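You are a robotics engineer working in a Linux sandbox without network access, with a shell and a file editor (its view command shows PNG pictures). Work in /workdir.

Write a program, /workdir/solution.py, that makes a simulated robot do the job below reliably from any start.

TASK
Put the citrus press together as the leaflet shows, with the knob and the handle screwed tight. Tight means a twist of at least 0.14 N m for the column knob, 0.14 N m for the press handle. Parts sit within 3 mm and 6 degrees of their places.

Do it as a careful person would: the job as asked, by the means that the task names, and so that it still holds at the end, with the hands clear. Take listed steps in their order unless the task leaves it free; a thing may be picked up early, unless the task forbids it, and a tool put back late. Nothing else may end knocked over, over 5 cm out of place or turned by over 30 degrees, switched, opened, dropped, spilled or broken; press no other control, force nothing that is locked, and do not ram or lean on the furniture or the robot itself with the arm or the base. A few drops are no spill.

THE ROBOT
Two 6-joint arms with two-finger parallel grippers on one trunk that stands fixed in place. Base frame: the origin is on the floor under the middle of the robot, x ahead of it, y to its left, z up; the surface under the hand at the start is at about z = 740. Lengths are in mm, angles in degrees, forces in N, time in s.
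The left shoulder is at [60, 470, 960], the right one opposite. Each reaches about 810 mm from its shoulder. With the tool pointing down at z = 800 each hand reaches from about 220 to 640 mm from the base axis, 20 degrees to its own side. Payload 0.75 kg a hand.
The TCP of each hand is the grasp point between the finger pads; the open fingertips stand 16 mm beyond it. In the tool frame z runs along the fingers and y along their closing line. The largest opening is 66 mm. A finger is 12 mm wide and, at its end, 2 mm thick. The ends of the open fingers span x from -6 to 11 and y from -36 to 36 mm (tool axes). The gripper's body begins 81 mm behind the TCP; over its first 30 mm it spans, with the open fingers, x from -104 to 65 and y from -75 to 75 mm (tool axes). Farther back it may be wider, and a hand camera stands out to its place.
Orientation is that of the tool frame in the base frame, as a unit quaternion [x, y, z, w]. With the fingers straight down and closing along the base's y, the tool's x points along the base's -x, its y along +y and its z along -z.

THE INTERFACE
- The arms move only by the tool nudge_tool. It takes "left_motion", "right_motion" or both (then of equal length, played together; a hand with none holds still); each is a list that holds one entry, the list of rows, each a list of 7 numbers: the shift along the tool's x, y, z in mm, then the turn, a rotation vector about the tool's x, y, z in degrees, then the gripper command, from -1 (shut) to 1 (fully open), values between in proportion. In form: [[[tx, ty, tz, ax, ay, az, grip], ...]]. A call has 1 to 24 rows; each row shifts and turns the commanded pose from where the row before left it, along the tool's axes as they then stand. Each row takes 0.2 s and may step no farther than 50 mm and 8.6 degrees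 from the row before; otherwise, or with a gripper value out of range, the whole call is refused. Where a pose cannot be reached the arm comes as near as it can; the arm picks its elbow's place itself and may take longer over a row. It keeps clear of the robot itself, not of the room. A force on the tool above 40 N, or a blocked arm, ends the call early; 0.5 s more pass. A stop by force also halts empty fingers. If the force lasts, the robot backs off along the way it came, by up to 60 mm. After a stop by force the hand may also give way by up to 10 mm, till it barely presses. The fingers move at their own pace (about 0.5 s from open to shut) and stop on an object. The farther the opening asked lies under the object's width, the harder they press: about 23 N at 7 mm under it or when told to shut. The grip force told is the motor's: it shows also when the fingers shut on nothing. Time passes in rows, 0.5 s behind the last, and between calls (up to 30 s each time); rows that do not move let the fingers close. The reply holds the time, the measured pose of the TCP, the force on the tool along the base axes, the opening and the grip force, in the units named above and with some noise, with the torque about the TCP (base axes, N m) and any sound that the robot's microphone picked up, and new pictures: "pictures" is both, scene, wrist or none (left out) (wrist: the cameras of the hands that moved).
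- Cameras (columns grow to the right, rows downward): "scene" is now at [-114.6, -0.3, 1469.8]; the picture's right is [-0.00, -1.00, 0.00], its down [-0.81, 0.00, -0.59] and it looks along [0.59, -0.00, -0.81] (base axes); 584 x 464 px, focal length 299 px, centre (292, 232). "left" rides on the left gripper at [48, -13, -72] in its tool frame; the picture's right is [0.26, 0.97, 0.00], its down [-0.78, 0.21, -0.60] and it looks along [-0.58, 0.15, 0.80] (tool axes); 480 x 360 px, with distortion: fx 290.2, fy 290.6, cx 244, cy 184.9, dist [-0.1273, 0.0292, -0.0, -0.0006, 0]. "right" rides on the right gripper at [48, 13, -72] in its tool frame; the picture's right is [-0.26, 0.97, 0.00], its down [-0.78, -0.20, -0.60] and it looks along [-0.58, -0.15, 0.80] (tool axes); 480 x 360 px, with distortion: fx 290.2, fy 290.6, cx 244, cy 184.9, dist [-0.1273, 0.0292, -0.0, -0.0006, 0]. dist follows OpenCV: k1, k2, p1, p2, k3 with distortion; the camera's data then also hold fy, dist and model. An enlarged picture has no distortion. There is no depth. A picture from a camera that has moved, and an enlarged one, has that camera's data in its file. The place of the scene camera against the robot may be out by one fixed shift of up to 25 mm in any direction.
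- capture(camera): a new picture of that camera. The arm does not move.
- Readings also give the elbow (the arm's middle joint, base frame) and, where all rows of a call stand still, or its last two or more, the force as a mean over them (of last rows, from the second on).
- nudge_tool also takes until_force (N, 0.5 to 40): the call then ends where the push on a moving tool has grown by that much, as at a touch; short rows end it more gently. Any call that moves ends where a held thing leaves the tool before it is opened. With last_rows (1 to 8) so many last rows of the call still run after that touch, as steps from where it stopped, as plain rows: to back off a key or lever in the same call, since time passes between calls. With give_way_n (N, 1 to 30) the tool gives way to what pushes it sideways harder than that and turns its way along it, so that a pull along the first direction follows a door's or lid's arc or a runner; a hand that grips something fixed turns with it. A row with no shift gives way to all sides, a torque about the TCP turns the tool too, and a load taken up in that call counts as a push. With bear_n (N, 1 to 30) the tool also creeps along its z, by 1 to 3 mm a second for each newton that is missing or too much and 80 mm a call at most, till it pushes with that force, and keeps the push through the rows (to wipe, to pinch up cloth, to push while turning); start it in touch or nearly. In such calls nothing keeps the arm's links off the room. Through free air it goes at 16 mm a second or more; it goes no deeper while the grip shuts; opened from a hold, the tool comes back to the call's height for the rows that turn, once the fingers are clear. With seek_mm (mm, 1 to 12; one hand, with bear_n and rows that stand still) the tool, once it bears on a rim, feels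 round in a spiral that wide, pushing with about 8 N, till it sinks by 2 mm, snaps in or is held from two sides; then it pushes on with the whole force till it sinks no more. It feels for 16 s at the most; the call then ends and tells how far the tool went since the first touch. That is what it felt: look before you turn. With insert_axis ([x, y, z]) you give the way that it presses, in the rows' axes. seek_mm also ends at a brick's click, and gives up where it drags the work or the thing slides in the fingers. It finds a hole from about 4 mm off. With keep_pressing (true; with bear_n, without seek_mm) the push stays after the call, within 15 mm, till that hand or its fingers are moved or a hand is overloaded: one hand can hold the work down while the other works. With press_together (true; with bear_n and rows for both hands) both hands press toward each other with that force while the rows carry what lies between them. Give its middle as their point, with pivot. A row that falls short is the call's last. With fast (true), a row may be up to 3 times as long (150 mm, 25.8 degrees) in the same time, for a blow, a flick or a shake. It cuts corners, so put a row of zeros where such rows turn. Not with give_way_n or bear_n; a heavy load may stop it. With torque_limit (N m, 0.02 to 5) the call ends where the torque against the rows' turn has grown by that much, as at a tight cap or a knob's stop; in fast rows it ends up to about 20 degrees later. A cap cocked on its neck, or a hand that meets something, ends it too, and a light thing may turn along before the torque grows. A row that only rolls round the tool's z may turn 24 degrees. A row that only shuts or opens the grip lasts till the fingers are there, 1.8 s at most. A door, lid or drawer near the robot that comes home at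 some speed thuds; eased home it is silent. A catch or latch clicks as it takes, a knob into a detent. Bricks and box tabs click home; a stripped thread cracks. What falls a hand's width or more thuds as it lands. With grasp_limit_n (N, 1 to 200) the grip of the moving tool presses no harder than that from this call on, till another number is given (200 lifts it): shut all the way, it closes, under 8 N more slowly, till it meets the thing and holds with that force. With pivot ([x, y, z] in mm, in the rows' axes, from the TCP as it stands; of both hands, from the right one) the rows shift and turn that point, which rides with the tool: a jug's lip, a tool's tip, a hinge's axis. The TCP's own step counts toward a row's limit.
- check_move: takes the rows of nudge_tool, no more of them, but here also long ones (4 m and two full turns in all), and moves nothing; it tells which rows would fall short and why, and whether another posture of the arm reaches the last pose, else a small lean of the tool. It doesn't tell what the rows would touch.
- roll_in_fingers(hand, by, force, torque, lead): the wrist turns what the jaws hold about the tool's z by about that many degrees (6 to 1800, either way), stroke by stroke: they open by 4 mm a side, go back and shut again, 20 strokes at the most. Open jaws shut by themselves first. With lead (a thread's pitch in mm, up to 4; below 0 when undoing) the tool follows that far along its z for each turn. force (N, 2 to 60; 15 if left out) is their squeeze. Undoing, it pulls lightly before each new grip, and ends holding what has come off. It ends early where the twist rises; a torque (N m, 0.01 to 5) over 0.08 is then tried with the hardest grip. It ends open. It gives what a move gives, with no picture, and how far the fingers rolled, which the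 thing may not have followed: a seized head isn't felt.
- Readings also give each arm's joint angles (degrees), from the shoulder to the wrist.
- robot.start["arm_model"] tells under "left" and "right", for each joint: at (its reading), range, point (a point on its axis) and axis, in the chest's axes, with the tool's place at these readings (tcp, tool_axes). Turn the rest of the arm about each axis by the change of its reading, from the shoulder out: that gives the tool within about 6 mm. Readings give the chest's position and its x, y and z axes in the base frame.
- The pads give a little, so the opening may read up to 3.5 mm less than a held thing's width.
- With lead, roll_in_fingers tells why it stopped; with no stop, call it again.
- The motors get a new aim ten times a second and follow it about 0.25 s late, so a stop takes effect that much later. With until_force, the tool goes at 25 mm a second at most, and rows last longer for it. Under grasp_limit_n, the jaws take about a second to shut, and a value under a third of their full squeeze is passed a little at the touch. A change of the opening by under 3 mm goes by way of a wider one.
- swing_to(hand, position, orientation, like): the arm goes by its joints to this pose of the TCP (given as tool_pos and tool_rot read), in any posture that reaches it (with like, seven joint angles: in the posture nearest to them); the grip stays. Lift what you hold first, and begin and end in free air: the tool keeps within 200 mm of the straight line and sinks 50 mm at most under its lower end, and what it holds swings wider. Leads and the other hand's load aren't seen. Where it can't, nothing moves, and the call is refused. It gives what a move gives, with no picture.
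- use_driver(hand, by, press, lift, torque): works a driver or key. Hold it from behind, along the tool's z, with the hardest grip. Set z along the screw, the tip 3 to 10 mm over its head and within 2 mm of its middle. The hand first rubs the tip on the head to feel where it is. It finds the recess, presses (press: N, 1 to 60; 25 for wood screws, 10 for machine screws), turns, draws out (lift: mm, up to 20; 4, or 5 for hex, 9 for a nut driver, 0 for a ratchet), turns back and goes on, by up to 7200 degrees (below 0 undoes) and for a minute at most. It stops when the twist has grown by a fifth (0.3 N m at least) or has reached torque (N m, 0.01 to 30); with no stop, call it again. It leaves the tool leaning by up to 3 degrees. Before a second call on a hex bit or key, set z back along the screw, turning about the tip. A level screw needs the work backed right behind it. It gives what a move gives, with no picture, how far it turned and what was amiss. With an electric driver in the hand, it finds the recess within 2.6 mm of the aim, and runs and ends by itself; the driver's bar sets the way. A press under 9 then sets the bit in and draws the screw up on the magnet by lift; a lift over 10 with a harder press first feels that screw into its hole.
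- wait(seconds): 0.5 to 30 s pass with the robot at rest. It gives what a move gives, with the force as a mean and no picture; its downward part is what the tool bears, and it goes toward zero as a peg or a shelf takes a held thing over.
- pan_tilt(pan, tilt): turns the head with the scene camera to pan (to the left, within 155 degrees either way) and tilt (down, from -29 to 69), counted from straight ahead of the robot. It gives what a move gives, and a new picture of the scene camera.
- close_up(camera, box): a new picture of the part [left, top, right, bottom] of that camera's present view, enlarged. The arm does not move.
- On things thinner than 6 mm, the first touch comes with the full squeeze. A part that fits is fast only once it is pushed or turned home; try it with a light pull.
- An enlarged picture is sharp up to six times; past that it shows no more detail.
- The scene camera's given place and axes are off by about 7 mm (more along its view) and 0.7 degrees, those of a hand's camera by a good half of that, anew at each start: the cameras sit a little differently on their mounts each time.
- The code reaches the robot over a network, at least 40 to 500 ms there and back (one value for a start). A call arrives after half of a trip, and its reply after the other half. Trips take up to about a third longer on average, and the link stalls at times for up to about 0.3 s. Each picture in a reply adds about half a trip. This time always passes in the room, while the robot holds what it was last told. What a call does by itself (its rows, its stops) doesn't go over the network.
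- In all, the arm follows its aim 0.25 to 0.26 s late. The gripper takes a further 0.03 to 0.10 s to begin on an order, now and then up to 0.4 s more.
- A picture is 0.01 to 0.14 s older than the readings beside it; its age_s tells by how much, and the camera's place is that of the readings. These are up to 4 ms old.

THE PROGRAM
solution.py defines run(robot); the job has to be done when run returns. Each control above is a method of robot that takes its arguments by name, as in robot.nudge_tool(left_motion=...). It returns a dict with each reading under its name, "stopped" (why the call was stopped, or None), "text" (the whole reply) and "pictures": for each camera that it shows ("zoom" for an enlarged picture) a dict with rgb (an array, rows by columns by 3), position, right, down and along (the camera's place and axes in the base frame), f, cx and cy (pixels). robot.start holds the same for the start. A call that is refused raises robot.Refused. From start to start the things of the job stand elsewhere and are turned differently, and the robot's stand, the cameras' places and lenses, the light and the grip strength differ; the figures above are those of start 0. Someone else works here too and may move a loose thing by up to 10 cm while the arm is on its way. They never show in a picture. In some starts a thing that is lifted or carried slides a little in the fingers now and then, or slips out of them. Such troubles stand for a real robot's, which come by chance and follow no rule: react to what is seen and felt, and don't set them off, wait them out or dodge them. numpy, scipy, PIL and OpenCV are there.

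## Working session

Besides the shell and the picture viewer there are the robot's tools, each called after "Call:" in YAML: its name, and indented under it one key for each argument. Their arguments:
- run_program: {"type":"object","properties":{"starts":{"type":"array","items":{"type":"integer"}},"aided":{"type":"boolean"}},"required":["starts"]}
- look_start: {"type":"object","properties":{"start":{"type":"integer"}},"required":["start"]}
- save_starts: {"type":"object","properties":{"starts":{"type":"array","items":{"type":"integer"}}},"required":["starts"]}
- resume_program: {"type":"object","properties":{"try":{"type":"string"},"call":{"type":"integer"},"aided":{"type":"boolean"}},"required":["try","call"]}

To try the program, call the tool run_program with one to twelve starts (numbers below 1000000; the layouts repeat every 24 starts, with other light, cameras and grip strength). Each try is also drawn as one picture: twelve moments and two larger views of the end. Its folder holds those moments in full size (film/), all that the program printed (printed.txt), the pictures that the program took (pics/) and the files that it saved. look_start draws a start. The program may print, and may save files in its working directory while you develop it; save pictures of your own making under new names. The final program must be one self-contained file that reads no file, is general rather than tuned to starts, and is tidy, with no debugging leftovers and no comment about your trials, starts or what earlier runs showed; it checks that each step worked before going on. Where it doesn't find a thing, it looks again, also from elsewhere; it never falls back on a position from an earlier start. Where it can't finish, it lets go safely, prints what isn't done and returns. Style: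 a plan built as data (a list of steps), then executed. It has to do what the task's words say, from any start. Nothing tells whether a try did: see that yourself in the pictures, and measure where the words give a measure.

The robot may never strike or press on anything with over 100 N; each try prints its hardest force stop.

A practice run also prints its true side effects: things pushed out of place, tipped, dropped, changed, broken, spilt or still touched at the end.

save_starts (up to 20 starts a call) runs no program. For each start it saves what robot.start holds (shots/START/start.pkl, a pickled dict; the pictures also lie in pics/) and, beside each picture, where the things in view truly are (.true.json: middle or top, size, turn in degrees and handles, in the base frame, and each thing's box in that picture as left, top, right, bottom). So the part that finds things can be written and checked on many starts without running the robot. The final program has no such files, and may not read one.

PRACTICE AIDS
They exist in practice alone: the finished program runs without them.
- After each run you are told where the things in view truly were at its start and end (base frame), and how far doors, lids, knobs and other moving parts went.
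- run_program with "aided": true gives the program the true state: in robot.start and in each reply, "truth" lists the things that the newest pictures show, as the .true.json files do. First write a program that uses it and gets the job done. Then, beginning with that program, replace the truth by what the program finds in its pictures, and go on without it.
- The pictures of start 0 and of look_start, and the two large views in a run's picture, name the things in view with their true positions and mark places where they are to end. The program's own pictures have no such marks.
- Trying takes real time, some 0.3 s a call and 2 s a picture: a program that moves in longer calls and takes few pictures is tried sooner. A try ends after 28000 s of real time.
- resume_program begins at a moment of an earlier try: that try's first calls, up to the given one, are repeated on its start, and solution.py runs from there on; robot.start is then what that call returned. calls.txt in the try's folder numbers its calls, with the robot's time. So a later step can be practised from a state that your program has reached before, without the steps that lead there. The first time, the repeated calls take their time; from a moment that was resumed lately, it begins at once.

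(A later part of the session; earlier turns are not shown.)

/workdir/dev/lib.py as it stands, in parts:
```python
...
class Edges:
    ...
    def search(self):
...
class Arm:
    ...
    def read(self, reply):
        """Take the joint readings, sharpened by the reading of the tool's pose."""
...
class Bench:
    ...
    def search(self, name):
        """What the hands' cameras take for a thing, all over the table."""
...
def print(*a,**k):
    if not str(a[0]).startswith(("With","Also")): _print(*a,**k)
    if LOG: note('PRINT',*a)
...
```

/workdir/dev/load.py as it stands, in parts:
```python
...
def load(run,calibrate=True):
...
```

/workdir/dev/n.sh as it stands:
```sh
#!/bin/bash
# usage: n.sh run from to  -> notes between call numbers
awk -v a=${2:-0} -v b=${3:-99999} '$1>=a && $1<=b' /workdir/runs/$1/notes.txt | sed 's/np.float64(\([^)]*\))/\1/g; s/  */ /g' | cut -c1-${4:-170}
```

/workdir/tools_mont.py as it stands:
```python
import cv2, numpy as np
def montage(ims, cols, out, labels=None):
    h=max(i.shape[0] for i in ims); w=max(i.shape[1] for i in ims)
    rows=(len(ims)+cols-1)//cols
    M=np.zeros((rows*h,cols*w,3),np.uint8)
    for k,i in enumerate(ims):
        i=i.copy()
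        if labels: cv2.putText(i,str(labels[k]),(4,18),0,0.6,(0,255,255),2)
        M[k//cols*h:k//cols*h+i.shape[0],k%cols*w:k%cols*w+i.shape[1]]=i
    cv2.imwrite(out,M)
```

View /workdir/runs/033_start64/film.png

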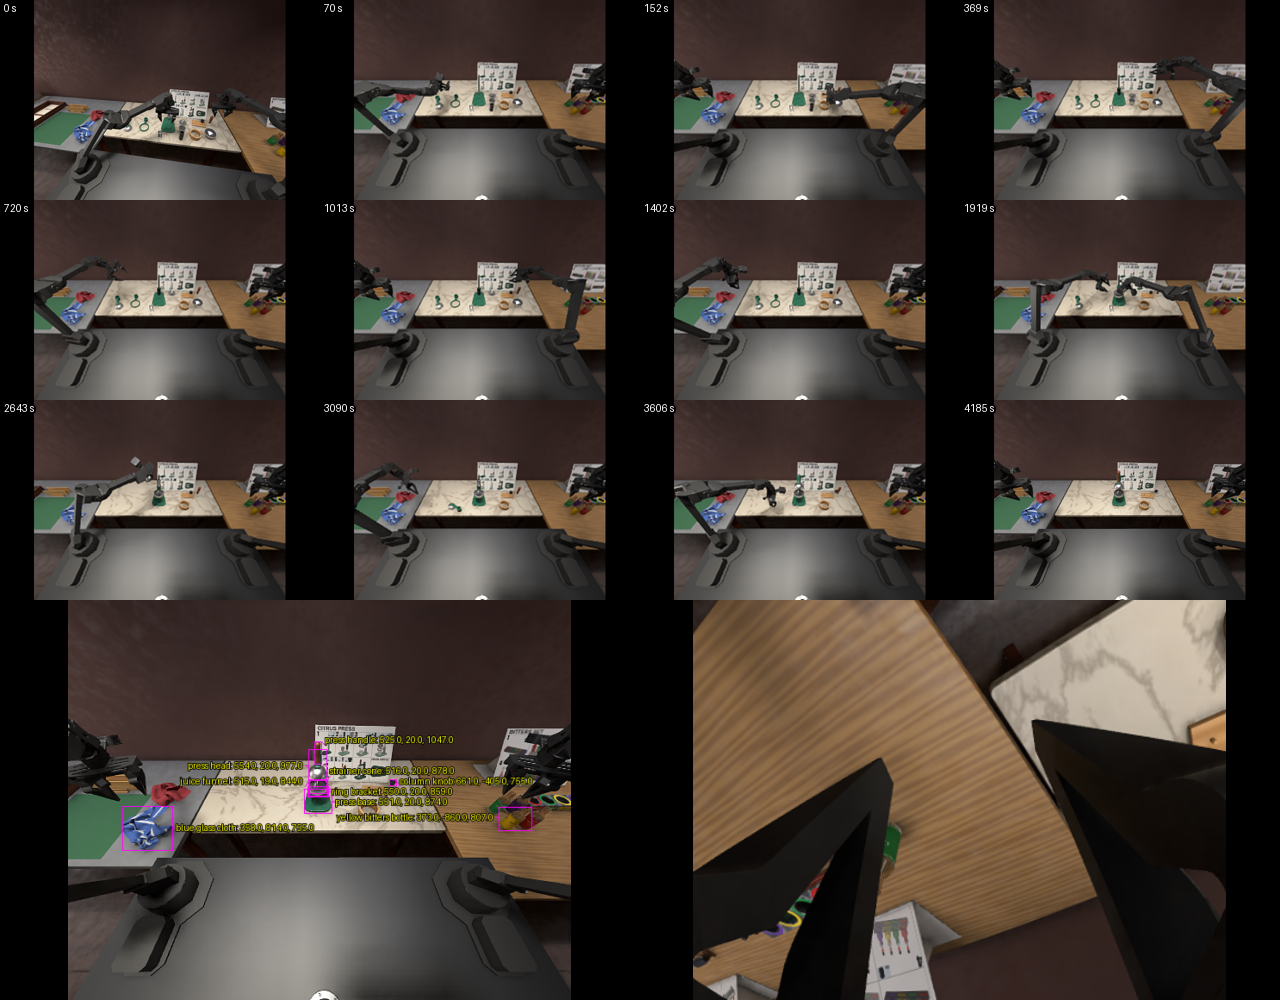

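```bash
cd /workdir; cat dev/load.py; cat > dev/slips.py <<'E'
import sys,glob,pickle,re,numpy as np
def stream(p):
    f=open(p,'rb')
    while True:
        try: yield pickle.load(f)
        except Exception: return
for d in sorted(sum([glob.glob(f'runs/{r}_start*') for r in sys.argv[1:]],[])):
    try: notes=open(d+'/notes.txt').read()
    except: continue
    if 'left the tool' not in notes: continue
    grip={}; prev=None
    for i,(n,k,r) in enumerate(stream(d+'/log.stream')):
        if n=='nudge_tool':
            s='left' if 'left_motion' in k else 'right'; rows=k[s+'_motion'][0]
            if len(rows)==1 and rows[0][6]==-1 and k.get('grasp_limit_n') and (s not in grip): grip[s]=(i,r['t'],np.array(r[s+'_tool_pos']))
            if rows[0][6]>-1: grip.pop(s,None)
        st=r.get('stopped') or ''
        if 'left the tool' in st:
            s='left' if 'left hand' in st else 'right'
            g=grip.get(s,(0,0,np.zeros(3))); p=np.array(r[s+'_tool_pos'])
            part=re.search(rf'^{i} \d+s PRINT With the (\w+)',notes,re.M)
            print(d[5:],i,part and part[1],n,'calls since grip',i-g[0],f"t {r['t']-g[1]:.0f}",'at',p.round(),'moved',(p-g[2]).round(),st[:18],r.get('sound'))
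E
python3 dev/slips.py 027 028 029 030 031 033
```

```text
import pickle,sys,time,os,glob
sys.path.insert(0,'/workdir/dev'); sys.path.insert(0,'/workdir')
from lib import *
from tools_mont import montage
np.set_printoptions(precision=2,suppress=True,linewidth=170)
class Fake:
    def __init__(s,start): s.start=start
def getlog(run):
    f=(glob.glob(f'/workdir/runs/{run}/log.*') or glob.glob(f'/workdir/runs/{run}*/log.*'))[0]; h=open(f,'rb')
    if f.endswith('pkl'): return pickle.load(h)
    out=[]
    while h.peek(1): out.append(pickle.load(h))
    return out
def load(run,calibrate=True):
    LOG=getlog(run); run=os.path.basename(glob.glob(f'/workdir/runs/{run}*')[0])
    rig=Rig(Fake(LOG[0][2])); cal=rig.calibration
    scene=[];looks=[];truth={}
    for i,(n,k,r) in enumerate(LOG):
        if 'left_tool_pos' in r:
            for a in rig.arms.values(): a.read(r)
        for t in r.get('truth',[]): truth.setdefault(t['name'],t)
        if n=='start': continue
        for cam,p in r.get('pictures',{}).items():
            v=View(p); v.index=i; v.kind=cam
            if cam=='zoom': cam=k['camera']
            if cam!='scene': looks.append(v)
            elif v.kind=='zoom': scene.append(v)
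            rig.placed(v,cam)
    f=f'/workdir/runs/{run}/cal.npy'
    if calibrate and os.path.exists(f): cal.assume(np.load(f))
    elif calibrate:
        t=time.time(); g=cal.adjust(scene[:3],looks[:50] if run.startswith('004') else looks[:12 if run<'008' else 16]); np.save(f,cal.errors); print(run,g,round(time.time()-t,1),'s')
    for v in scene+looks: cal.place(v)
    return cal,scene,looks,truth
def trace(run,side):
    """per call: commanded joints per row and reading after"""
    LOG=getlog(run); rig=Rig(Fake(LOG[0][2])); a=rig.arms[side]; aim=a.reading; out=[]
    for i,(n,k,r) in enumerate(LOG):
        aims=None
        if n=='swing_to' and k['hand']==side: aim=np.array(k['like'])[JOINTS]; aims=[aim]
        if n=='nudge_tool' and side+'_motion' in k:
            aims=[]
            for row in k[side+'_motion'][0]: aim=a.told_chain.solve(a.told_chain.tool(aim)@from_twist(row[:6]),aim); aims.append(aim)
        if 'left_tool_pos' in r: a.read(r); out.append((i,n,r['t'],aims,aim,a.reading,r))
    return out
def gam(v,g=.7): return (255*(v.rgb[...,::-1]/255.)**g).astype(np.uint8)
030_start14 190 sleeve nudge_tool calls since grip 68 t 136 at [ 482.  130. 1123.] moved [  35. -315.  339.] stopped in row 4 ( None
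030_start14 758 spring nudge_tool calls since grip 2 t 5 at [628.  85. 852.] moved [ 1.  0. 56.] stopped in row 8 ( None
030_start18 583 head nudge_tool calls since grip 6 t 8 at [623. 481. 842.] moved [ 0. -1. 57.] stopped in row 1 ( None
030_start7 502 strainer nudge_tool calls since grip 9 t 27 at [409.  61. 987.] moved [ 42. 396. 226.] stopped in row 20  None
031_start11 559 head nudge_tool calls since grip 7 t 13 at [435. 447. 999.] moved [ 52. -56. 227.] stopped in row 14  None
031_start17 128 sleeve nudge_tool calls since grip 2 t 5 at [498. 234. 866.] moved [ 1. -1. 56.] stopped in row 8 ( None
031_start17 356 bracket nudge_tool calls since grip 7 t 12 at [499. 148. 868.] moved [  87. -161.   99.] stopped in row 14  None
031_start17 782 spring nudge_tool calls since grip 7 t 10 at [454. 119. 970.] moved [ 55.  22. 168.] stopped in row 9 ( None
031_start23 278 bracket swing_to calls since grip 9 t 16 at [316.  85. 814.] moved [-358. -111.   54.] stopped (left hand None
031_start9 442 strainer nudge_tool calls since grip 3 t 6 at [473. -38. 818.] moved [ 1.  0. 56.] stopped in row 1 ( None
033_start50 272 bracket nudge_tool calls since grip 2 t 4 at [486. 120. 796.] moved [ 0. -0. 29.] stopped in row 1 ( None
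033_start58 468 strainer nudge_tool calls since grip 1 t 3 at [443. -94. 799.] moved [ 3.  3. 40.] stopped in row 8 ( None
033_start64 647 bracket nudge_tool calls since grip 2 t 5 at [573. 266. 822.] moved [-0.  1. 56.] stopped in row 8 ( None
033_start64 1170 head nudge_tool calls since grip 7 t 10 at [477. 122. 928.] moved [ 42. -87. 149.] stopped in row 10  None
033_start67 566 spring nudge_tool calls since grip 7 t 12 at [481. 207. 945.] moved [ 28. -48. 163.] stopped in row 8 ( None
033_start68 910 knob nudge_tool calls since grip 180 t 212 at [ 380.  112. 1264.] moved [ 78. 392. 497.] stopped in row 15  None
033_start69 651 head nudge_tool calls since grip 5 t 10 at [ 362.  559. 1016.] moved [-109.  128.  190.] stopped in row 16  None
```

```bash
cd /workdir; cat dev/ends.py; python3 dev/ends.py 033; grep -h "centre" runs/033_start*/notes.txt | awk '{print $1}' | wc -l; grep "centre" runs/033_start60/notes.txt runs/033_start61/notes.txt runs/033_start64/notes.txt | cut -c1-90
```

```text
import sys,glob,pickle; sys.path.insert(0,'dev')
import numpy as np
np.set_printoptions(precision=1,suppress=True,linewidth=200)
def truths(d):
    h=open(d+'/log.stream','rb'); t={}
    while h.peek(1):
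        n,k,r=pickle.load(h)
        for x in r.get('truth',[]): t[x['name']]=x
    return t
for run in sys.argv[1:]:
  for d in sorted(glob.glob(f'runs/{run}_*')):
    if 'put together' not in open(d+'/printed.txt').read(): continue
    t=truths(d); b=t['press base']; a=np.radians(b['yaw']-90); R=np.array([[np.cos(a),np.sin(a)],[-np.sin(a),np.cos(a)]])
    out=[]
    for k,x in (('spacer sleeve',0),('juice cup',95),('juice funnel',95),('strainer cone',95),('coil spring',0),('column knob',0),('press handle',85)):
        p=R@(np.array(t[k]['centre'][:2])-b['centre'][:2])+[60.3-x,0]; out.append(f"{k.split()[1][:3]} {p[0]:4.1f} {p[1]:4.1f} {t[k]['centre'][2]:.0f} t{t[k]['tilt']}")
    print(d[5:].ljust(12),' | '.join(out))
033_start50  sle -0.7  0.0 801 t0 | cup -0.7 -0.0 784 t0 | fun -0.7  1.0 845 t1 | con  0.3 -0.0 878 t1 | spr  0.3  0.0 912 t1 | kno  0.3  0.0 1018 t0 | han  1.3 -0.0 1047 t1
033_start52  sle -0.4 -0.6 801 t0 | cup  0.4 -1.9 784 t0 | fun -0.5 -0.8 845 t1 | con  0.5 -0.9 878 t1 | spr -0.4 -0.6 912 t1 | kno -0.4 -0.6 1018 t0 | han  0.5 -0.5 1047 t1
033_start54  sle -0.7 -0.1 801 t0 | cup  0.3 -0.4 784 t0 | fun -0.7 -0.4 844 t1 | con  0.3  0.6 878 t1 | spr  0.3 -0.0 912 t1 | kno  0.3 -0.0 1018 t0 | han  1.3  0.5 1047 t1
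033_start58  sle -0.7 -0.9 801 t0 | cup -1.7  0.4 784 t0 | fun -1.7  0.4 844 t1 | con  0.3  0.4 878 t1 | spr -0.7  0.1 912 t1 | kno -0.7  0.1 1018 t0 | han  0.3  0.6 1047 t1
033_start60  sle -0.8 -0.2 801 t0 | cup -1.6 -0.3 784 t0 | fun -0.6 -0.2 845 t1 | con  0.5 -2.2 878 t1 | spr -0.8 -0.2 912 t1 | kno -0.8 -0.2 1018 t0 | han  0.3  0.3 1047 t1
033_start61  sle  0.3  0.0 801 t0 | cup -0.7 -0.0 784 t0 | fun  1.3 -0.0 845 t1 | con  1.3 -1.0 878 t1 | spr  0.3 -1.0 912 t1 | kno  0.3  0.0 1018 t0 | han  1.3 -0.0 1047 t1
033_start63  sle -0.7  0.0 801 t0 | cup  0.3 -1.0 784 t0 | fun -0.7 -0.0 845 t1 | con  0.3 -1.0 878 t1 | spr  0.3 -1.0 912 t1 | kno -0.7  0.0 1018 t0 | han  0.3 -0.0 1047 t1
033_start64  sle  0.3  0.0 801 t0 | cup 755.3 -212.0 28 t87 | fun  1.3  1.0 844 t1 | con  0.3 -0.0 878 t1 | spr  0.3  1.0 912 t1 | kno -49.7 425.0 755 t70 | han  1.3 -0.0 1047 t1
033_start68  sle  0.1 -0.2 801 t0 | cup -0.7  1.0 784 t0 | fun -0.7  1.0 844 t1 | con -0.6 -0.0 878 t1 | spr -0.9 -0.3 912 t1 | kno  0.1 -0.2 1018 t0 | han  0.4  0.2 1047 t1
033_start70  sle  0.6  0.3 801 t0 | cup -1.5 -1.2 784 t0 | fun  0.8  0.5 844 t1 | con  0.8  0.5 878 t1 | spr  0.6  0.3 912 t1 | kno  0.5 -0.6 1018 t0 | han  1.6 -0.1 1047 t1
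86
runs/033_start60/notes.txt:224 440s centre [ 1.  -0.8] -0.5
runs/033_start60/notes.txt:226 444s centre [ 0.4 -0.1] -0.6
runs/033_start60/notes.txt:391 708s centre [ 0.6 -0.2] -1.5
runs/033_start60/notes.txt:393 712s centre [ 0.8 -0.1] -1.6
runs/033_start60/notes.txt:395 715s centre [ 0.7 -0.2] -1.5
runs/033_start60/notes.txt:397 719s centre [ 0.7 -0.3] -1.4
runs/033_start60/notes.txt:536 931s centre [-0.1  0.5] -0.8
runs/033_start61/notes.txt:269 545s centre [-0.3 -0.9] -0.5
runs/033_start61/notes.txt:271 549s centre [0.5 0.6] -0.7
runs/033_start61/notes.txt:273 552s centre [ 0.5 -0.3] -0.6
runs/033_start61/notes.txt:400 764s centre [-1.1  0.6] -1.1
runs/033_start61/notes.txt:402 768s centre [ 0.5 -0.3] -1.2
runs/033_start61/notes.txt:467 885s centre [0.5 0.2] 0.0
runs/033_start61/notes.txt:469 888s centre [ 0.1 -0.5] -0.2
runs/033_start64/notes.txt:894 1943s centre [0.4 1.7] 0.1
runs/033_start64/notes.txt:896 1946s centre [-0.3  0.2] -0.2
```

```bash
cd /workdir; grep -l "found base" runs/0{27,28,29,30,31,33}_start*/notes.txt; grep -h "found base" runs/0{27,28,29,30,31,33}_start*/notes.txt | head; dev/n.sh 033_start64 1000 1480 150 | grep -v "survey\|base 0" | head -150
```

```text
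runs/031_start17/notes.txt
1627 3241s found base 0.42 [-0.5 -9. ]
1002 2165s refit head [51] like 47/45
1002 2165s approach moved [-0.5 -0.9 0.1]
1007 2175s at grip [-0.4 1. -0. -0.3 0.1 0.1]
1008 2176s gap 23.9 22
1009 2178s slide [-2.6 0.8 -4.7]
1010 2181s slide [-2.5 0.6 -4.7]
1014 2183s refit head [39] like 18/45
1014 2183s refit head [39, 16, 13, 14, 13, 29, 29, 31, 29] like 21/51
1014 2183s refit head [40, 7, 6, 5, 8, 14, 9, 4, 7, 12, 12, 13, 8, 9, 10] like 27/55
1014 2183s in hand [-0.6 0.2 0.6 -0.3 -0.2 0.3]
1014 2183s bring [ 54.1 46.3 50. -57.7 55.7 76.1] [ 54.1 46.6 35.9 -51.1 63.8 63.1]
1022 2204s refit head [15] like 2/9
1022 2204s refit head [20, 20, 29, 8, 6, 11, 29, 21, 14] like 11/29
1022 2204s refit head [31, 16, 16, 9, 16, 18, 3, 5, 12, 14, 13, 28, 20, 19, 11] like 16/30
1022 2204s in hand [ 5.7 0.1 2.2 0.2 -6.5 -0.8]
1022 2204s PRINT With the head: the hand has no room to put the head down.
1022 2204s trace bring < mount < fit_part < do
1026 2211s refit head [31] like 18/24
1026 2211s refit head [32, 19, 23, 11, 17, 23, 29, 30, 26] like 19/24
1026 2211s refit head [32, 13, 8, 9, 14, 16, 11, 3, 7, 15, 13, 28, 25, 17, 13] like 19/24
1026 2211s in hand [ 0.5 -0. 0.4 0. 0.2 -0. ]
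1034 2226s PRINT With the head: the hand has no room to put the head down.
1034 2226s trace bring < mount < fit_part < do
1038 2244s refit head [50] like 21/60
1038 2244s in hand [ 0.5 -0.8 -0.8 -0.6 -0.5 1.1]
1039 2245s bring [ 52.6 48.8 84.1 -49. 79. 137. ] [ 52.6 41.9 85. -48.3 83. 132.4]
1044 2253s refit head [29] like 26/30
1044 2253s refit head [34, 15, 28, 21, 17, 24, 38, 31, 35] like 27/30
1044 2253s refit head [43, 13, 17, 15, 17, 13, 27, 15, 12, 17, 14, 33, 23, 22, 13] like 24/42
1044 2253s in hand [ 1.5 0.1 0.9 -0. -2.8 0.5]
1064 2304s refit head [73] like 72/67
1066 2310s PLAN head L60w22 0.7 [ 54. 53.4 80.9 -53. 84.4 139. ]
1073 2320s refit head [45] like 42/19
1073 2320s approach moved [-0.8 -2. -0.4]
1076 2326s at grip [ 0.6 0.4 0.3 -0.1 -0.1 0. ]
1077 2327s gap 23.8 22
1078 2329s slide [-0.5 0.8 -3.8]
1079 2332s slide [-0.6 0.7 -3.6]
1083 2334s refit head [27] like 23/21
1083 2334s refit head [28, 9, 10, 8, 30, 12, 11, 14, 14] like 37/12
1083 2334s refit head [10, 5, 5, 5, 3, 5, 13, 5, 8, 6, 9, 11, 10, 10, 9] like 7/1
1090 2350s PRINT With the head: the head slid in the fingers.
1090 2350s trace pick < fit_part < do
1105 2386s refit head [72] like 69/67
1107 2392s PLAN head L60w22 0.9 [ 54. 53.8 80. 127.2 -85. -41.5]
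1115 2407s refit head [45] like 39/18
1115 2407s approach moved [-0.6 -1. -0.1]
1120 2416s at grip [ 0.8 0.3 0. -0. -0.2 -0.1]
1121 2417s gap 24.0 22
1122 2419s slide [-0.9 0.4 -4.7]
1123 2422s slide [-0.6 0. -3.8]
1127 2424s refit head [27] like 14/22
1127 2424s refit head [24, 15, 10, 13, 13, 13, 19, 12, 19] like 12/20
1127 2424s refit head [24, 7, 4, 4, 5, 7, 8, 5, 7, 6, 8, 9, 10, 11, 7] like 14/20
1134 2441s PRINT With the head: the head slid in the fingers.
1134 2441s trace pick < fit_part < do
1151 2477s refit head [71] like 70/65
1153 2483s PLAN head L54w22 1.7 [ 53.7 51.1 81.3 -48.8 81. -42.8]
1160 2493s refit head [55] like 54/39
1160 2493s approach moved [ 0.3 -0.4 -0.5]
1162 2498s at grip [-0.6 -0.3 0.6 0.2 0.3 0.2]
1163 2499s gap 23.3 22
1164 2501s slide [-1.1 0.8 -4.5]
1165 2504s slide [-0.7 0.8 -4. ]
1169 2506s refit head [52] like 51/40
1169 2506s in hand [ 0.5 -0.8 -0.4 -0.7 -0.9 0.4]
1169 2506s bring [ 54.3 47.2 46.3 -51.4 59.7 -109. ] [ 54.3 49.4 28.5 -45.9 70.1 -121.9]
1170 2509s !! nudge_tool stopped in row 10 (left hand): the held thing left the tool; the commanded pose is now the measured one None
1170 2509s PRINT With the head: the left arm stopped: stopped in row 10 (left hand): the held thing left the tool; the commanded pose is now the measu
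1170 2509s trace send < play < travel < travel < bring < mount < fit_part < do
1177 2516s PRINT Also, the head is not in the hand.
1192 2556s refit head [21, 20, 18, 20, 25] like 17/21
1192 2556s PRINT With the head: the head is not at its place.
1192 2556s trace see_at_place < fit_part < do
1207 2597s refit head [73] like 72/67
1209 2603s PLAN head L66w22 2.5 [ 56. 61.8 65.8 -59.8 89.3 131.9]
1216 2619s refit head [56] like 37/59
1216 2619s approach moved [-0.1 -0.8 -0.3]
1219 2625s at grip [ 0.3 0.2 0.5 -0.1 -0.4 0.2]
1220 2627s gap 23.5 22
1221 2629s slide [-1.3 1.2 -4.8]
1222 2631s slide [-1.5 1.2 -4. ]
1226 2633s refit head [44] like 13/44
1226 2633s refit head [43, 10, 18, 17, 16, 31, 31, 29, 32] like 14/43
1226 2633s in hand [ 0.5 -0.2 -0.1 0.2 -0.7 -0.8]
1226 2633s bring [ 55.4 44.9 55.7 -67.6 54.4 84.5] [ 55.4 43.2 45.1 -60.5 59.8 71.4]
1232 2651s refit head [19] like 17/7
1232 2651s refit head [17, 8, 17, 9, 1, 10, 24, 10, 27] like 16/9
1232 2651s refit head [25, 4, 3, 5, 7, 14, 2, 3, 6, 5, 9, 8, 7, 5, 11] like 28/10
1240 2666s sight head [ 0.1 0.2 57.7 -1.8 -0.4 0.5] moved [1.8 0. 0.8 1.3] [0.4 0.3 0.3 0.1] like 7/33/17 2/42/0
1245 2670s sight head [ 0.1 -2. 43.1 -0.3 -2.9 0.5] moved [-0.3 0.6 1.9 2.3] [ 0.1 -1.3 -0. 0.1] like 1/17/2 1/38/0
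1246 2673s aim [ 0.5 1. -8.8]
1247 2675s entry [0.2 1.2 3.2]
1251 2676s sight head [ 1.5 1.1 38.9 1.6 -1.5 -0.1] moved [ 1.1 -1. -0.4 2.4] [ 0.1 0.3 -0.1 0. ] like 10/19/5 2/34/0
1252 2680s slide [ 0.7 -1.1 34.8]
1254 2684s eased [ 2.8 0.2 16.1]
1254 2684s PRINT With the head: the head jams.
1254 2684s trace mount < fit_part < do
1256 2687s slide [ -0.7 1. -16.1]
1258 2689s eased [-0.7 0.1 -9.2]
1259 2692s slide [-0.2 0.3 -8.6]
1261 2694s eased [-0.5 -0.2 -8.8]
1265 2696s refit head [13] like 14/10
1265 2696s refit head [15, 12, 16, 10, 0, 21, 11, 23, 20] like 21/14
1265 2696s refit head [24, 10, 9, 7, 5, 8, 7, 8, 6, 11, 7, 9, 12, 21, 18] like 20/15
1275 2723s bring [ 56. 44.1 58.6 106.3 -53.8 -90.9] [ 56. 41.8 49.3 113.8 -57.9 -104.2]
1282 2750s refit head [7] like 9/3
1282 2750s refit head [10, 9, 14, 9, 5, 8, 15, 9, 17] like 17/1
1282 2750s refit head [17, 6, 5, 6, 4, 8, 6, 9, 3, 5, 9, 6, 9, 11, 8] like 15/3
1292 2769s sight head [ 0.1 -0.4 66.3 -2.8 0.9 -0.7] moved [ 2.9 -0.9 0.4 3.1] [-0.2 0.1 0.6 0. ] like 2/9/7 0/14/0
1292 2769s PRINT With the head: the head or its place does not look as it should.
1292 2769s trace mount < fit_part < do
1294 2772s slide [-0.4 0.3 -3.6]
1298 2774s refit head [13] like 9/0
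1298 2774s refit head [13, 10, 10, 10, 7, 10, 10, 9, 10] like 11/0
1298 2774s refit head [13, 4, 4, 7, 5, 8, 5, 3, 3, 7, 10, 5, 7, 7, 9] like 13/0
1304 2792s bring [ 29.5 36.8 139.7 -0.4 -64.6 0.9] [ 29.6 23.5 142.7 -0.4 -54.3 1. ]
1310 2802s refit head [22] like 20/17
1310 2802s refit head [39, 20, 37, 18, 14, 27, 20, 28, 23] like 19/38
1310 2802s refit head [42, 5, 6, 8, 10, 10, 14, 15, 9, 13, 16, 9, 12, 12, 11] like 16/46
1310 2802s in hand [-3.6 4.1 -6.4 -2.8 -8.6 -1.8]
1310 2802s bring [ 36.3 33.6 132.7 3.8 -45.9 -0.5] [ 36.3 22. 134.6 4.7 -36.3 -1.6]
1315 2812s refit head [44] like 18/45
1315 2812s refit head [44, 11, 35, 21, 15, 38, 41, 35, 44] like 15/49
1315 2812s in hand [-1.2 -1.4 -1.5 0.5 -2. 1.2]
1336 2862s refit head [74] like 73/68
1338 2868s PLAN head L60w22 0.7 [ 36.8 34.7 132. 5.9 -47.2 -2.1]
1346 2880s refit head [59] like 40/63
1346 2880s approach moved [-0.9 -0.3 0.1]
1350 2888s at grip [ 0.7 0.5 -0.4 -0.1 0.1 -0.1]
1351 2890s gap 23.7 22
1352 2892s slide [-2.1 0.7 -5. ]
1353 2894s slide [-2.7 0.5 -6.4]
1357 2896s refit head [47] like 18/51
1357 2896s refit head [47, 11, 25, 42, 16, 45, 36, 44, 42] like 19/52
1357 2896s in hand [-0.3 -0. 0.8 -0.8 0.3 0.4]
1357 2896s bring [ 54. 45.6 51.7 -58.6 54.4 77.6] [ 54.1 45.3 38.6 -51.8 62. 64.7]
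1364 2911s refit head [29] like 22/33
1364 2911s refit head [28, 12, 9, 15, 25, 17, 11, 22, 16] like 18/28
1364 2911s refit head [28, 9, 10, 12, 8, 11, 13, 3, 5, 2, 8, 8, 8, 9, 15] like 24/32
1372 2925s sight head [ 0.7 0.1 64.7 0.3 -0.3 -0.2] moved [ 0.4 -0.2 0. 0.7] [ 0.8 -0.5 0.2 0.1] like 31/53/16 2/44/0
1377 2929s sight head [-0.2 -1.6 51.9 -0.6 -0.4 -0.3] moved [-0.3 -0. 0. 0.3] [-0.1 -1.5 -0. 0.1] like 39/55/21 2/40/0
1378 2932s aim [ 1.4 1.2 -5. ]
1379 2934s entry [0.3 1.4 7.5]
1383 2935s sight head [-1.3 -1.8 47.1 -0.4 1.5 0.6] moved [-0.1 0. -0.1 1.6] [-0.1 0.3 0. 0. ] like 26/38/16 0/40/0
1388 2939s sight head [-0.8 -1.6 48.7 -1.1 -0.5 -0. ] moved [0.1 0. 0.3 0.6] [ 0.1 -0.8 0. 0.1] like 32/58/17 1/42/0
1389 2942s aim [ 1. -0.3 -3.5]
1390 2944s entry [ 0.8 -0.1 8. ]
1394 2945s sight head [-2.3 0.5 48.1 0.9 2.7 -0.3] moved [0.2 0. 0.4 2.1] [-0. -0.1 0.2 0.1] like 32/62/17 1/39/0
1399 2949s sight head [ 0.3 -0. 50.3 -0.3 -0.1 0.1] moved [ 0.4 -0. 0.4 0.3] [ 0.2 -0.1 0. 0.1] like 32/52/17 2/38/0
```

```bash
cd /workdir; dev/n.sh 033_start68 690 945 150 | grep -v "survey\|base 0" | head -100
```

```text
703 1290s again knob 0.61
703 1290s refit knob [45, 52] like 23/40
713 1316s askew knob 0.51 [ 594. -382.9 809. ] like 56/29
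717 1337s PLAN knob R48w32 0.2 [ 5.1 32.2 146.1 -71.7 -52.6 2.7]
725 1351s refit knob [35] like 17/36
725 1351s approach moved [-1.1 2.3 -0.4]
729 1359s at grip [-0.5 -0. -0.1 -0. -0.1 -0.3]
730 1361s gap 32.1 32.5
731 1363s slide [-0.6 0.9 0.7]
732 1365s slide [0.7 0.1 0.7]
736 1367s refit knob [36] like 14/20
736 1367s refit knob [30, 22, 32, 35, 31, 31, 28, 37, 33] like 30/22
736 1367s refit knob [33, 19, 18, 14, 14, 25, 27, 21, 22, 20, 20, 30, 21, 13, 11] like 39/23
736 1367s in hand [ 0.8 -0.2 -3.8 -2.1 5.8 -1.3]
736 1367s bring [ 54.9 29.6 70. -28.2 31.3 34.4] [ 54.9 29. 66.7 -25.5 34.8 31.2]
743 1382s refit knob [40] like 44/0
743 1382s refit knob [40, 20, 41, 19, 21, 26, 25, 35, 41] like 27/0
743 1382s in hand [ 0.1 0.1 0.5 0.1 0. -0.5]
750 1392s sight knob [-0.7 -0.5 24.1 -0.2 -1.1 -0. ] moved [ 0.7 0.1 -0.2 2.4] [-0.5 0.6 0.2 0.7] like 0/24/16 52/48/14
755 1397s sight knob [-1.1 0.8 20.3 0.9 0.2 0. ] moved [ 0.1 -0.6 -0.5 0.8] [ 0. 0.1 -0. 0.2] like 0/19/16 50/50/20
756 1400s aim [-0.6 0.9 -0.6]
757 1402s entry [1.1 1.2 6.9]
761 1403s sight knob [ 0.3 -1.9 11.9 -0.6 -1.6 0. ] moved [-0.7 0.9 0.1 2.2] [0.4 0.1 0. 0.1] like 0/15/23 46/43/15
766 1407s sight knob [ 0.3 -1.1 19.6 1.9 -1.5 -0. ] moved [-0.2 0.4 0.8 2.4] [-0.3 0.3 0.2 0.1] like 0/17/25 37/50/26
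767 1410s aim [0.9 0.5 0.3]
768 1412s entry [1.4 0.5 7. ]
772 1413s sight knob [-0.6 -2. 11.8 -0.9 0.3 -0. ] moved [-0.5 1.1 0.3 0.8] [ 0.4 0.1 -0.1 0.2] like 0/17/26 31/45/15
777 1417s sight knob [ 0.7 0.9 20.2 1.6 2. 0. ] moved [-0.1 0.5 -0. 2.4] [-0.5 -0.2 0. 0.1] like 0/25/34 43/52/30
778 1420s aim [-0.1 -0. -3.2]
779 1422s entry [1.2 0.5 7.3]
783 1423s sight knob [ 0.4 -0.1 11.8 -0.5 1.3 0. ] moved [ 0.2 -0.4 -0.3 1.3] [ 0.2 0. -0. 0.1] like 0/21/29 37/48/16
788 1427s sight knob [-1.7 0.2 17.4 0.9 -0.8 0. ] moved [-0.4 0.2 0.5 1. ] [-0.1 -0.1 -0. 0.1] like 0/25/30 43/54/24
789 1430s aim [-1.9 -0.1 -0.1]
790 1432s entry [0.6 0.9 7.2]
794 1433s sight knob [-1.9 -0.9 11.7 -0.8 1.7 0. ] moved [ 0.2 0. -0.3 1.9] [ 0.2 -0. -0. 0.1] like 0/20/32 41/45/18
799 1437s sight knob [ 1.1 1.2 19.7 0.4 -0.8 0. ] moved [-0.1 0.2 0.3 1.2] [-0.3 0.1 -0.1 0.2] like 0/21/32 43/41/25
800 1440s aim [-0.3 -0.3 -1.3]
801 1442s entry [ 1.3 -0.2 7.4]
805 1443s sight knob [-1.3 1.3 11.8 -1.1 1.2 0. ] moved [ 0.3 -0.1 -0.1 1.2] [ 0.2 -0.1 0.1 0.1] like 0/16/21 44/28/15
810 1447s sight knob [ 0.6 -2. 19.2 0.7 -0.4 0. ] moved [-0.3 -0.1 0.2 0.8] [ 0. 0. -0.1 0. ] like 0/20/29 43/43/20
811 1450s aim [1.1 0.8 2. ]
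812 1452s entry [1.8 0.8 7.4]
816 1454s sight knob [-1.8 -2.4 11.9 -0.8 1.1 -0. ] moved [ 0.1 -0.3 -0.1 1. ] [ 0.2 -0.2 0. 0.1] like 0/21/18 46/49/11
821 1458s sight knob [-0.6 -1.4 22.1 0.7 -0.8 -0. ] moved [ 0.2 0.2 -0. 1.6] [-0.3 0. 0. 0.2] like 0/26/20 48/54/17
822 1461s aim [0.8 0.6 0.9]
823 1463s entry [1.9 0.9 6.9]
827 1464s sight knob [-1.6 -1.2 11.7 -0.6 0.4 -0. ] moved [-0.3 0.1 -0. 0.8] [0.4 0.2 0. 0.1] like 0/23/31 40/49/14
832 1468s sight knob [ 2. 1.3 20.6 0.4 -0.9 0. ] moved [0. 0.2 0.2 1.8] [-0.4 0.1 0.1 0.2] like 0/26/37 43/55/27
833 1471s aim [-0.7 0.8 -3.5]
834 1473s entry [1.3 0.7 7.2]
838 1474s sight knob [ 1. 1.1 11.7 -1. 1.1 0. ] moved [ 0.1 -0.1 -0.3 1.3] [0.2 0.1 0.1 0.1] like 0/24/36 35/46/18
843 1478s sight knob [-2.3 -1.2 20.4 0.4 -0.1 -0. ] moved [-0. -0.1 0.1 0.5] [-0.3 -0.2 -0.1 0.1] like 0/26/31 42/52/24
844 1481s aim [-0.1 -0.2 -1.7]
845 1483s entry [ 1.5 -0.6 6.9]
849 1484s sight knob [-4.7 -1.8 12.8 -1.2 1.4 -0. ] moved [-0. 0.1 -0.1 1.2] [ 0.6 -0.2 -0.1 0.1] like 0/17/26 45/43/13
854 1488s sight knob [ 0.8 -1.2 20.9 0.6 -0.8 -0. ] moved [0. 0.1 0.3 1.5] [-0.4 0.2 0.1 0.1] like 0/23/32 42/50/21
855 1491s aim [-0.5 -0.3 -1.2]
856 1493s entry [ 1.7 -0.1 7.7]
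860 1494s sight knob [ 0.3 -1.9 11.8 -1.5 1. 0. ] moved [ 0.2 -0.2 -0.3 1.5] [0.1 0. 0.1 0.1] like 0/23/27 37/48/14
865 1499s sight knob [-3.5 2.4 21.2 0.5 0.1 -0. ] moved [0.1 0. 0. 1. ] [-0.1 -0.2 -0.1 0.1] like 0/26/26 44/52/17
866 1502s aim [-0.7 0.3 -0.8]
867 1504s entry [ 0.1 -0.5 7.2]
871 1505s sight knob [-2.3 2.2 11.7 -0.8 0.6 -0. ] moved [-0.1 -0.1 0.1 0.6] [0.1 0.2 0.1 0.2] like 0/23/28 37/49/12
871 1505s PRINT With the knob: the knob does not go on.
871 1505s trace mount < fit_part < do
874 1510s slide [-0.8 -0.3 -0.7]
878 1512s refit knob [43] like 46/0
878 1512s refit knob [43, 16, 43, 35, 29, 28, 39, 43, 43] like 44/0
878 1512s in hand [-1. 0.5 -1.8 0.3 -6. 0.1]
887 1530s bring [ 44.8 30.8 67.9 33.3 35.6 -40.7] [ 44.8 30.3 64.5 30.6 38.9 -37.3]
893 1541s refit knob [40] like 26/18
893 1541s refit knob [39, 20, 42, 28, 28, 29, 24, 42, 41] like 26/18
893 1541s in hand [ 0.2 1.8 0. 0.2 -0.2 0.3]
900 1551s sight knob [-0.4 -2.4 24.8 0.8 -1.2 -0. ] moved [ 0.3 -0.4 1. 1. ] [-0.4 0.1 0. 0.6] like 23/13/11 60/38/12
900 1551s PRINT With the knob: the knob or its place does not look as it should.
900 1551s trace mount < fit_part < do
903 1556s slide [0.1 0.3 0.8]
907 1558s refit knob [34] like 27/17
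907 1558s refit knob [35, 21, 42, 30, 27, 31, 23, 40, 35] like 25/19
907 1558s in hand [-0.3 0.4 -1.1 -0. -1.1 0. ]
909 1568s bring [ 20.5 32.3 146.3 -8.1 -51.2 1.8] [ 20.6 17.5 148.7 -10. -39. 4.6]
910 1573s !! nudge_tool stopped in row 15 (right hand): the held thing left the tool; the commanded pose is now the measured one None
910 1573s PRINT With the knob: the right arm stopped: stopped in row 15 (right hand): the held thing left the tool; the commanded pose is now the meas
910 1573s trace send < play < travel < travel < bring < set_down < put_aside < do
918 1581s PRINT Also, the knob is not in the hand.
933 1611s again knob 0.54
933 1611s refit knob [59, 59] like 57/54
944 1637s askew knob 0.41 [369.9 44.7 868. ] like 44/30
```

```bash
cd /workdir; cat dev/fs.py; python3 dev/fs.py 033_start68 703 725 736 750 761 893; cp tmp/a.png tmp/b.png; python3 dev/fs.py 033_start64 1014 1022 1083 1127 1232 1240
```

```text
import sys,glob,cv2,numpy as np
run=sys.argv[1]; fs=[]
for a in sys.argv[2:]:
    lo,hi=(map(int,a.split('-')) if '-' in a else (int(a),int(a)))
    fs+=[f for f in sorted(glob.glob(f'/workdir/runs/{run}/fit_*.jpg')) if lo<=int(f.split('fit_')[1][:4])<=hi]
ims=[cv2.imread(f) for f in fs][:12]; cols=min(4,len(ims)) if len(ims)!=6 else 3
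ims+=[np.zeros_like(ims[0])]*(-len(ims)%cols)
cv2.imwrite('/workdir/tmp/a.png',np.vstack([np.hstack(ims[i:i+cols]) for i in range(0,len(ims),cols)]))
```

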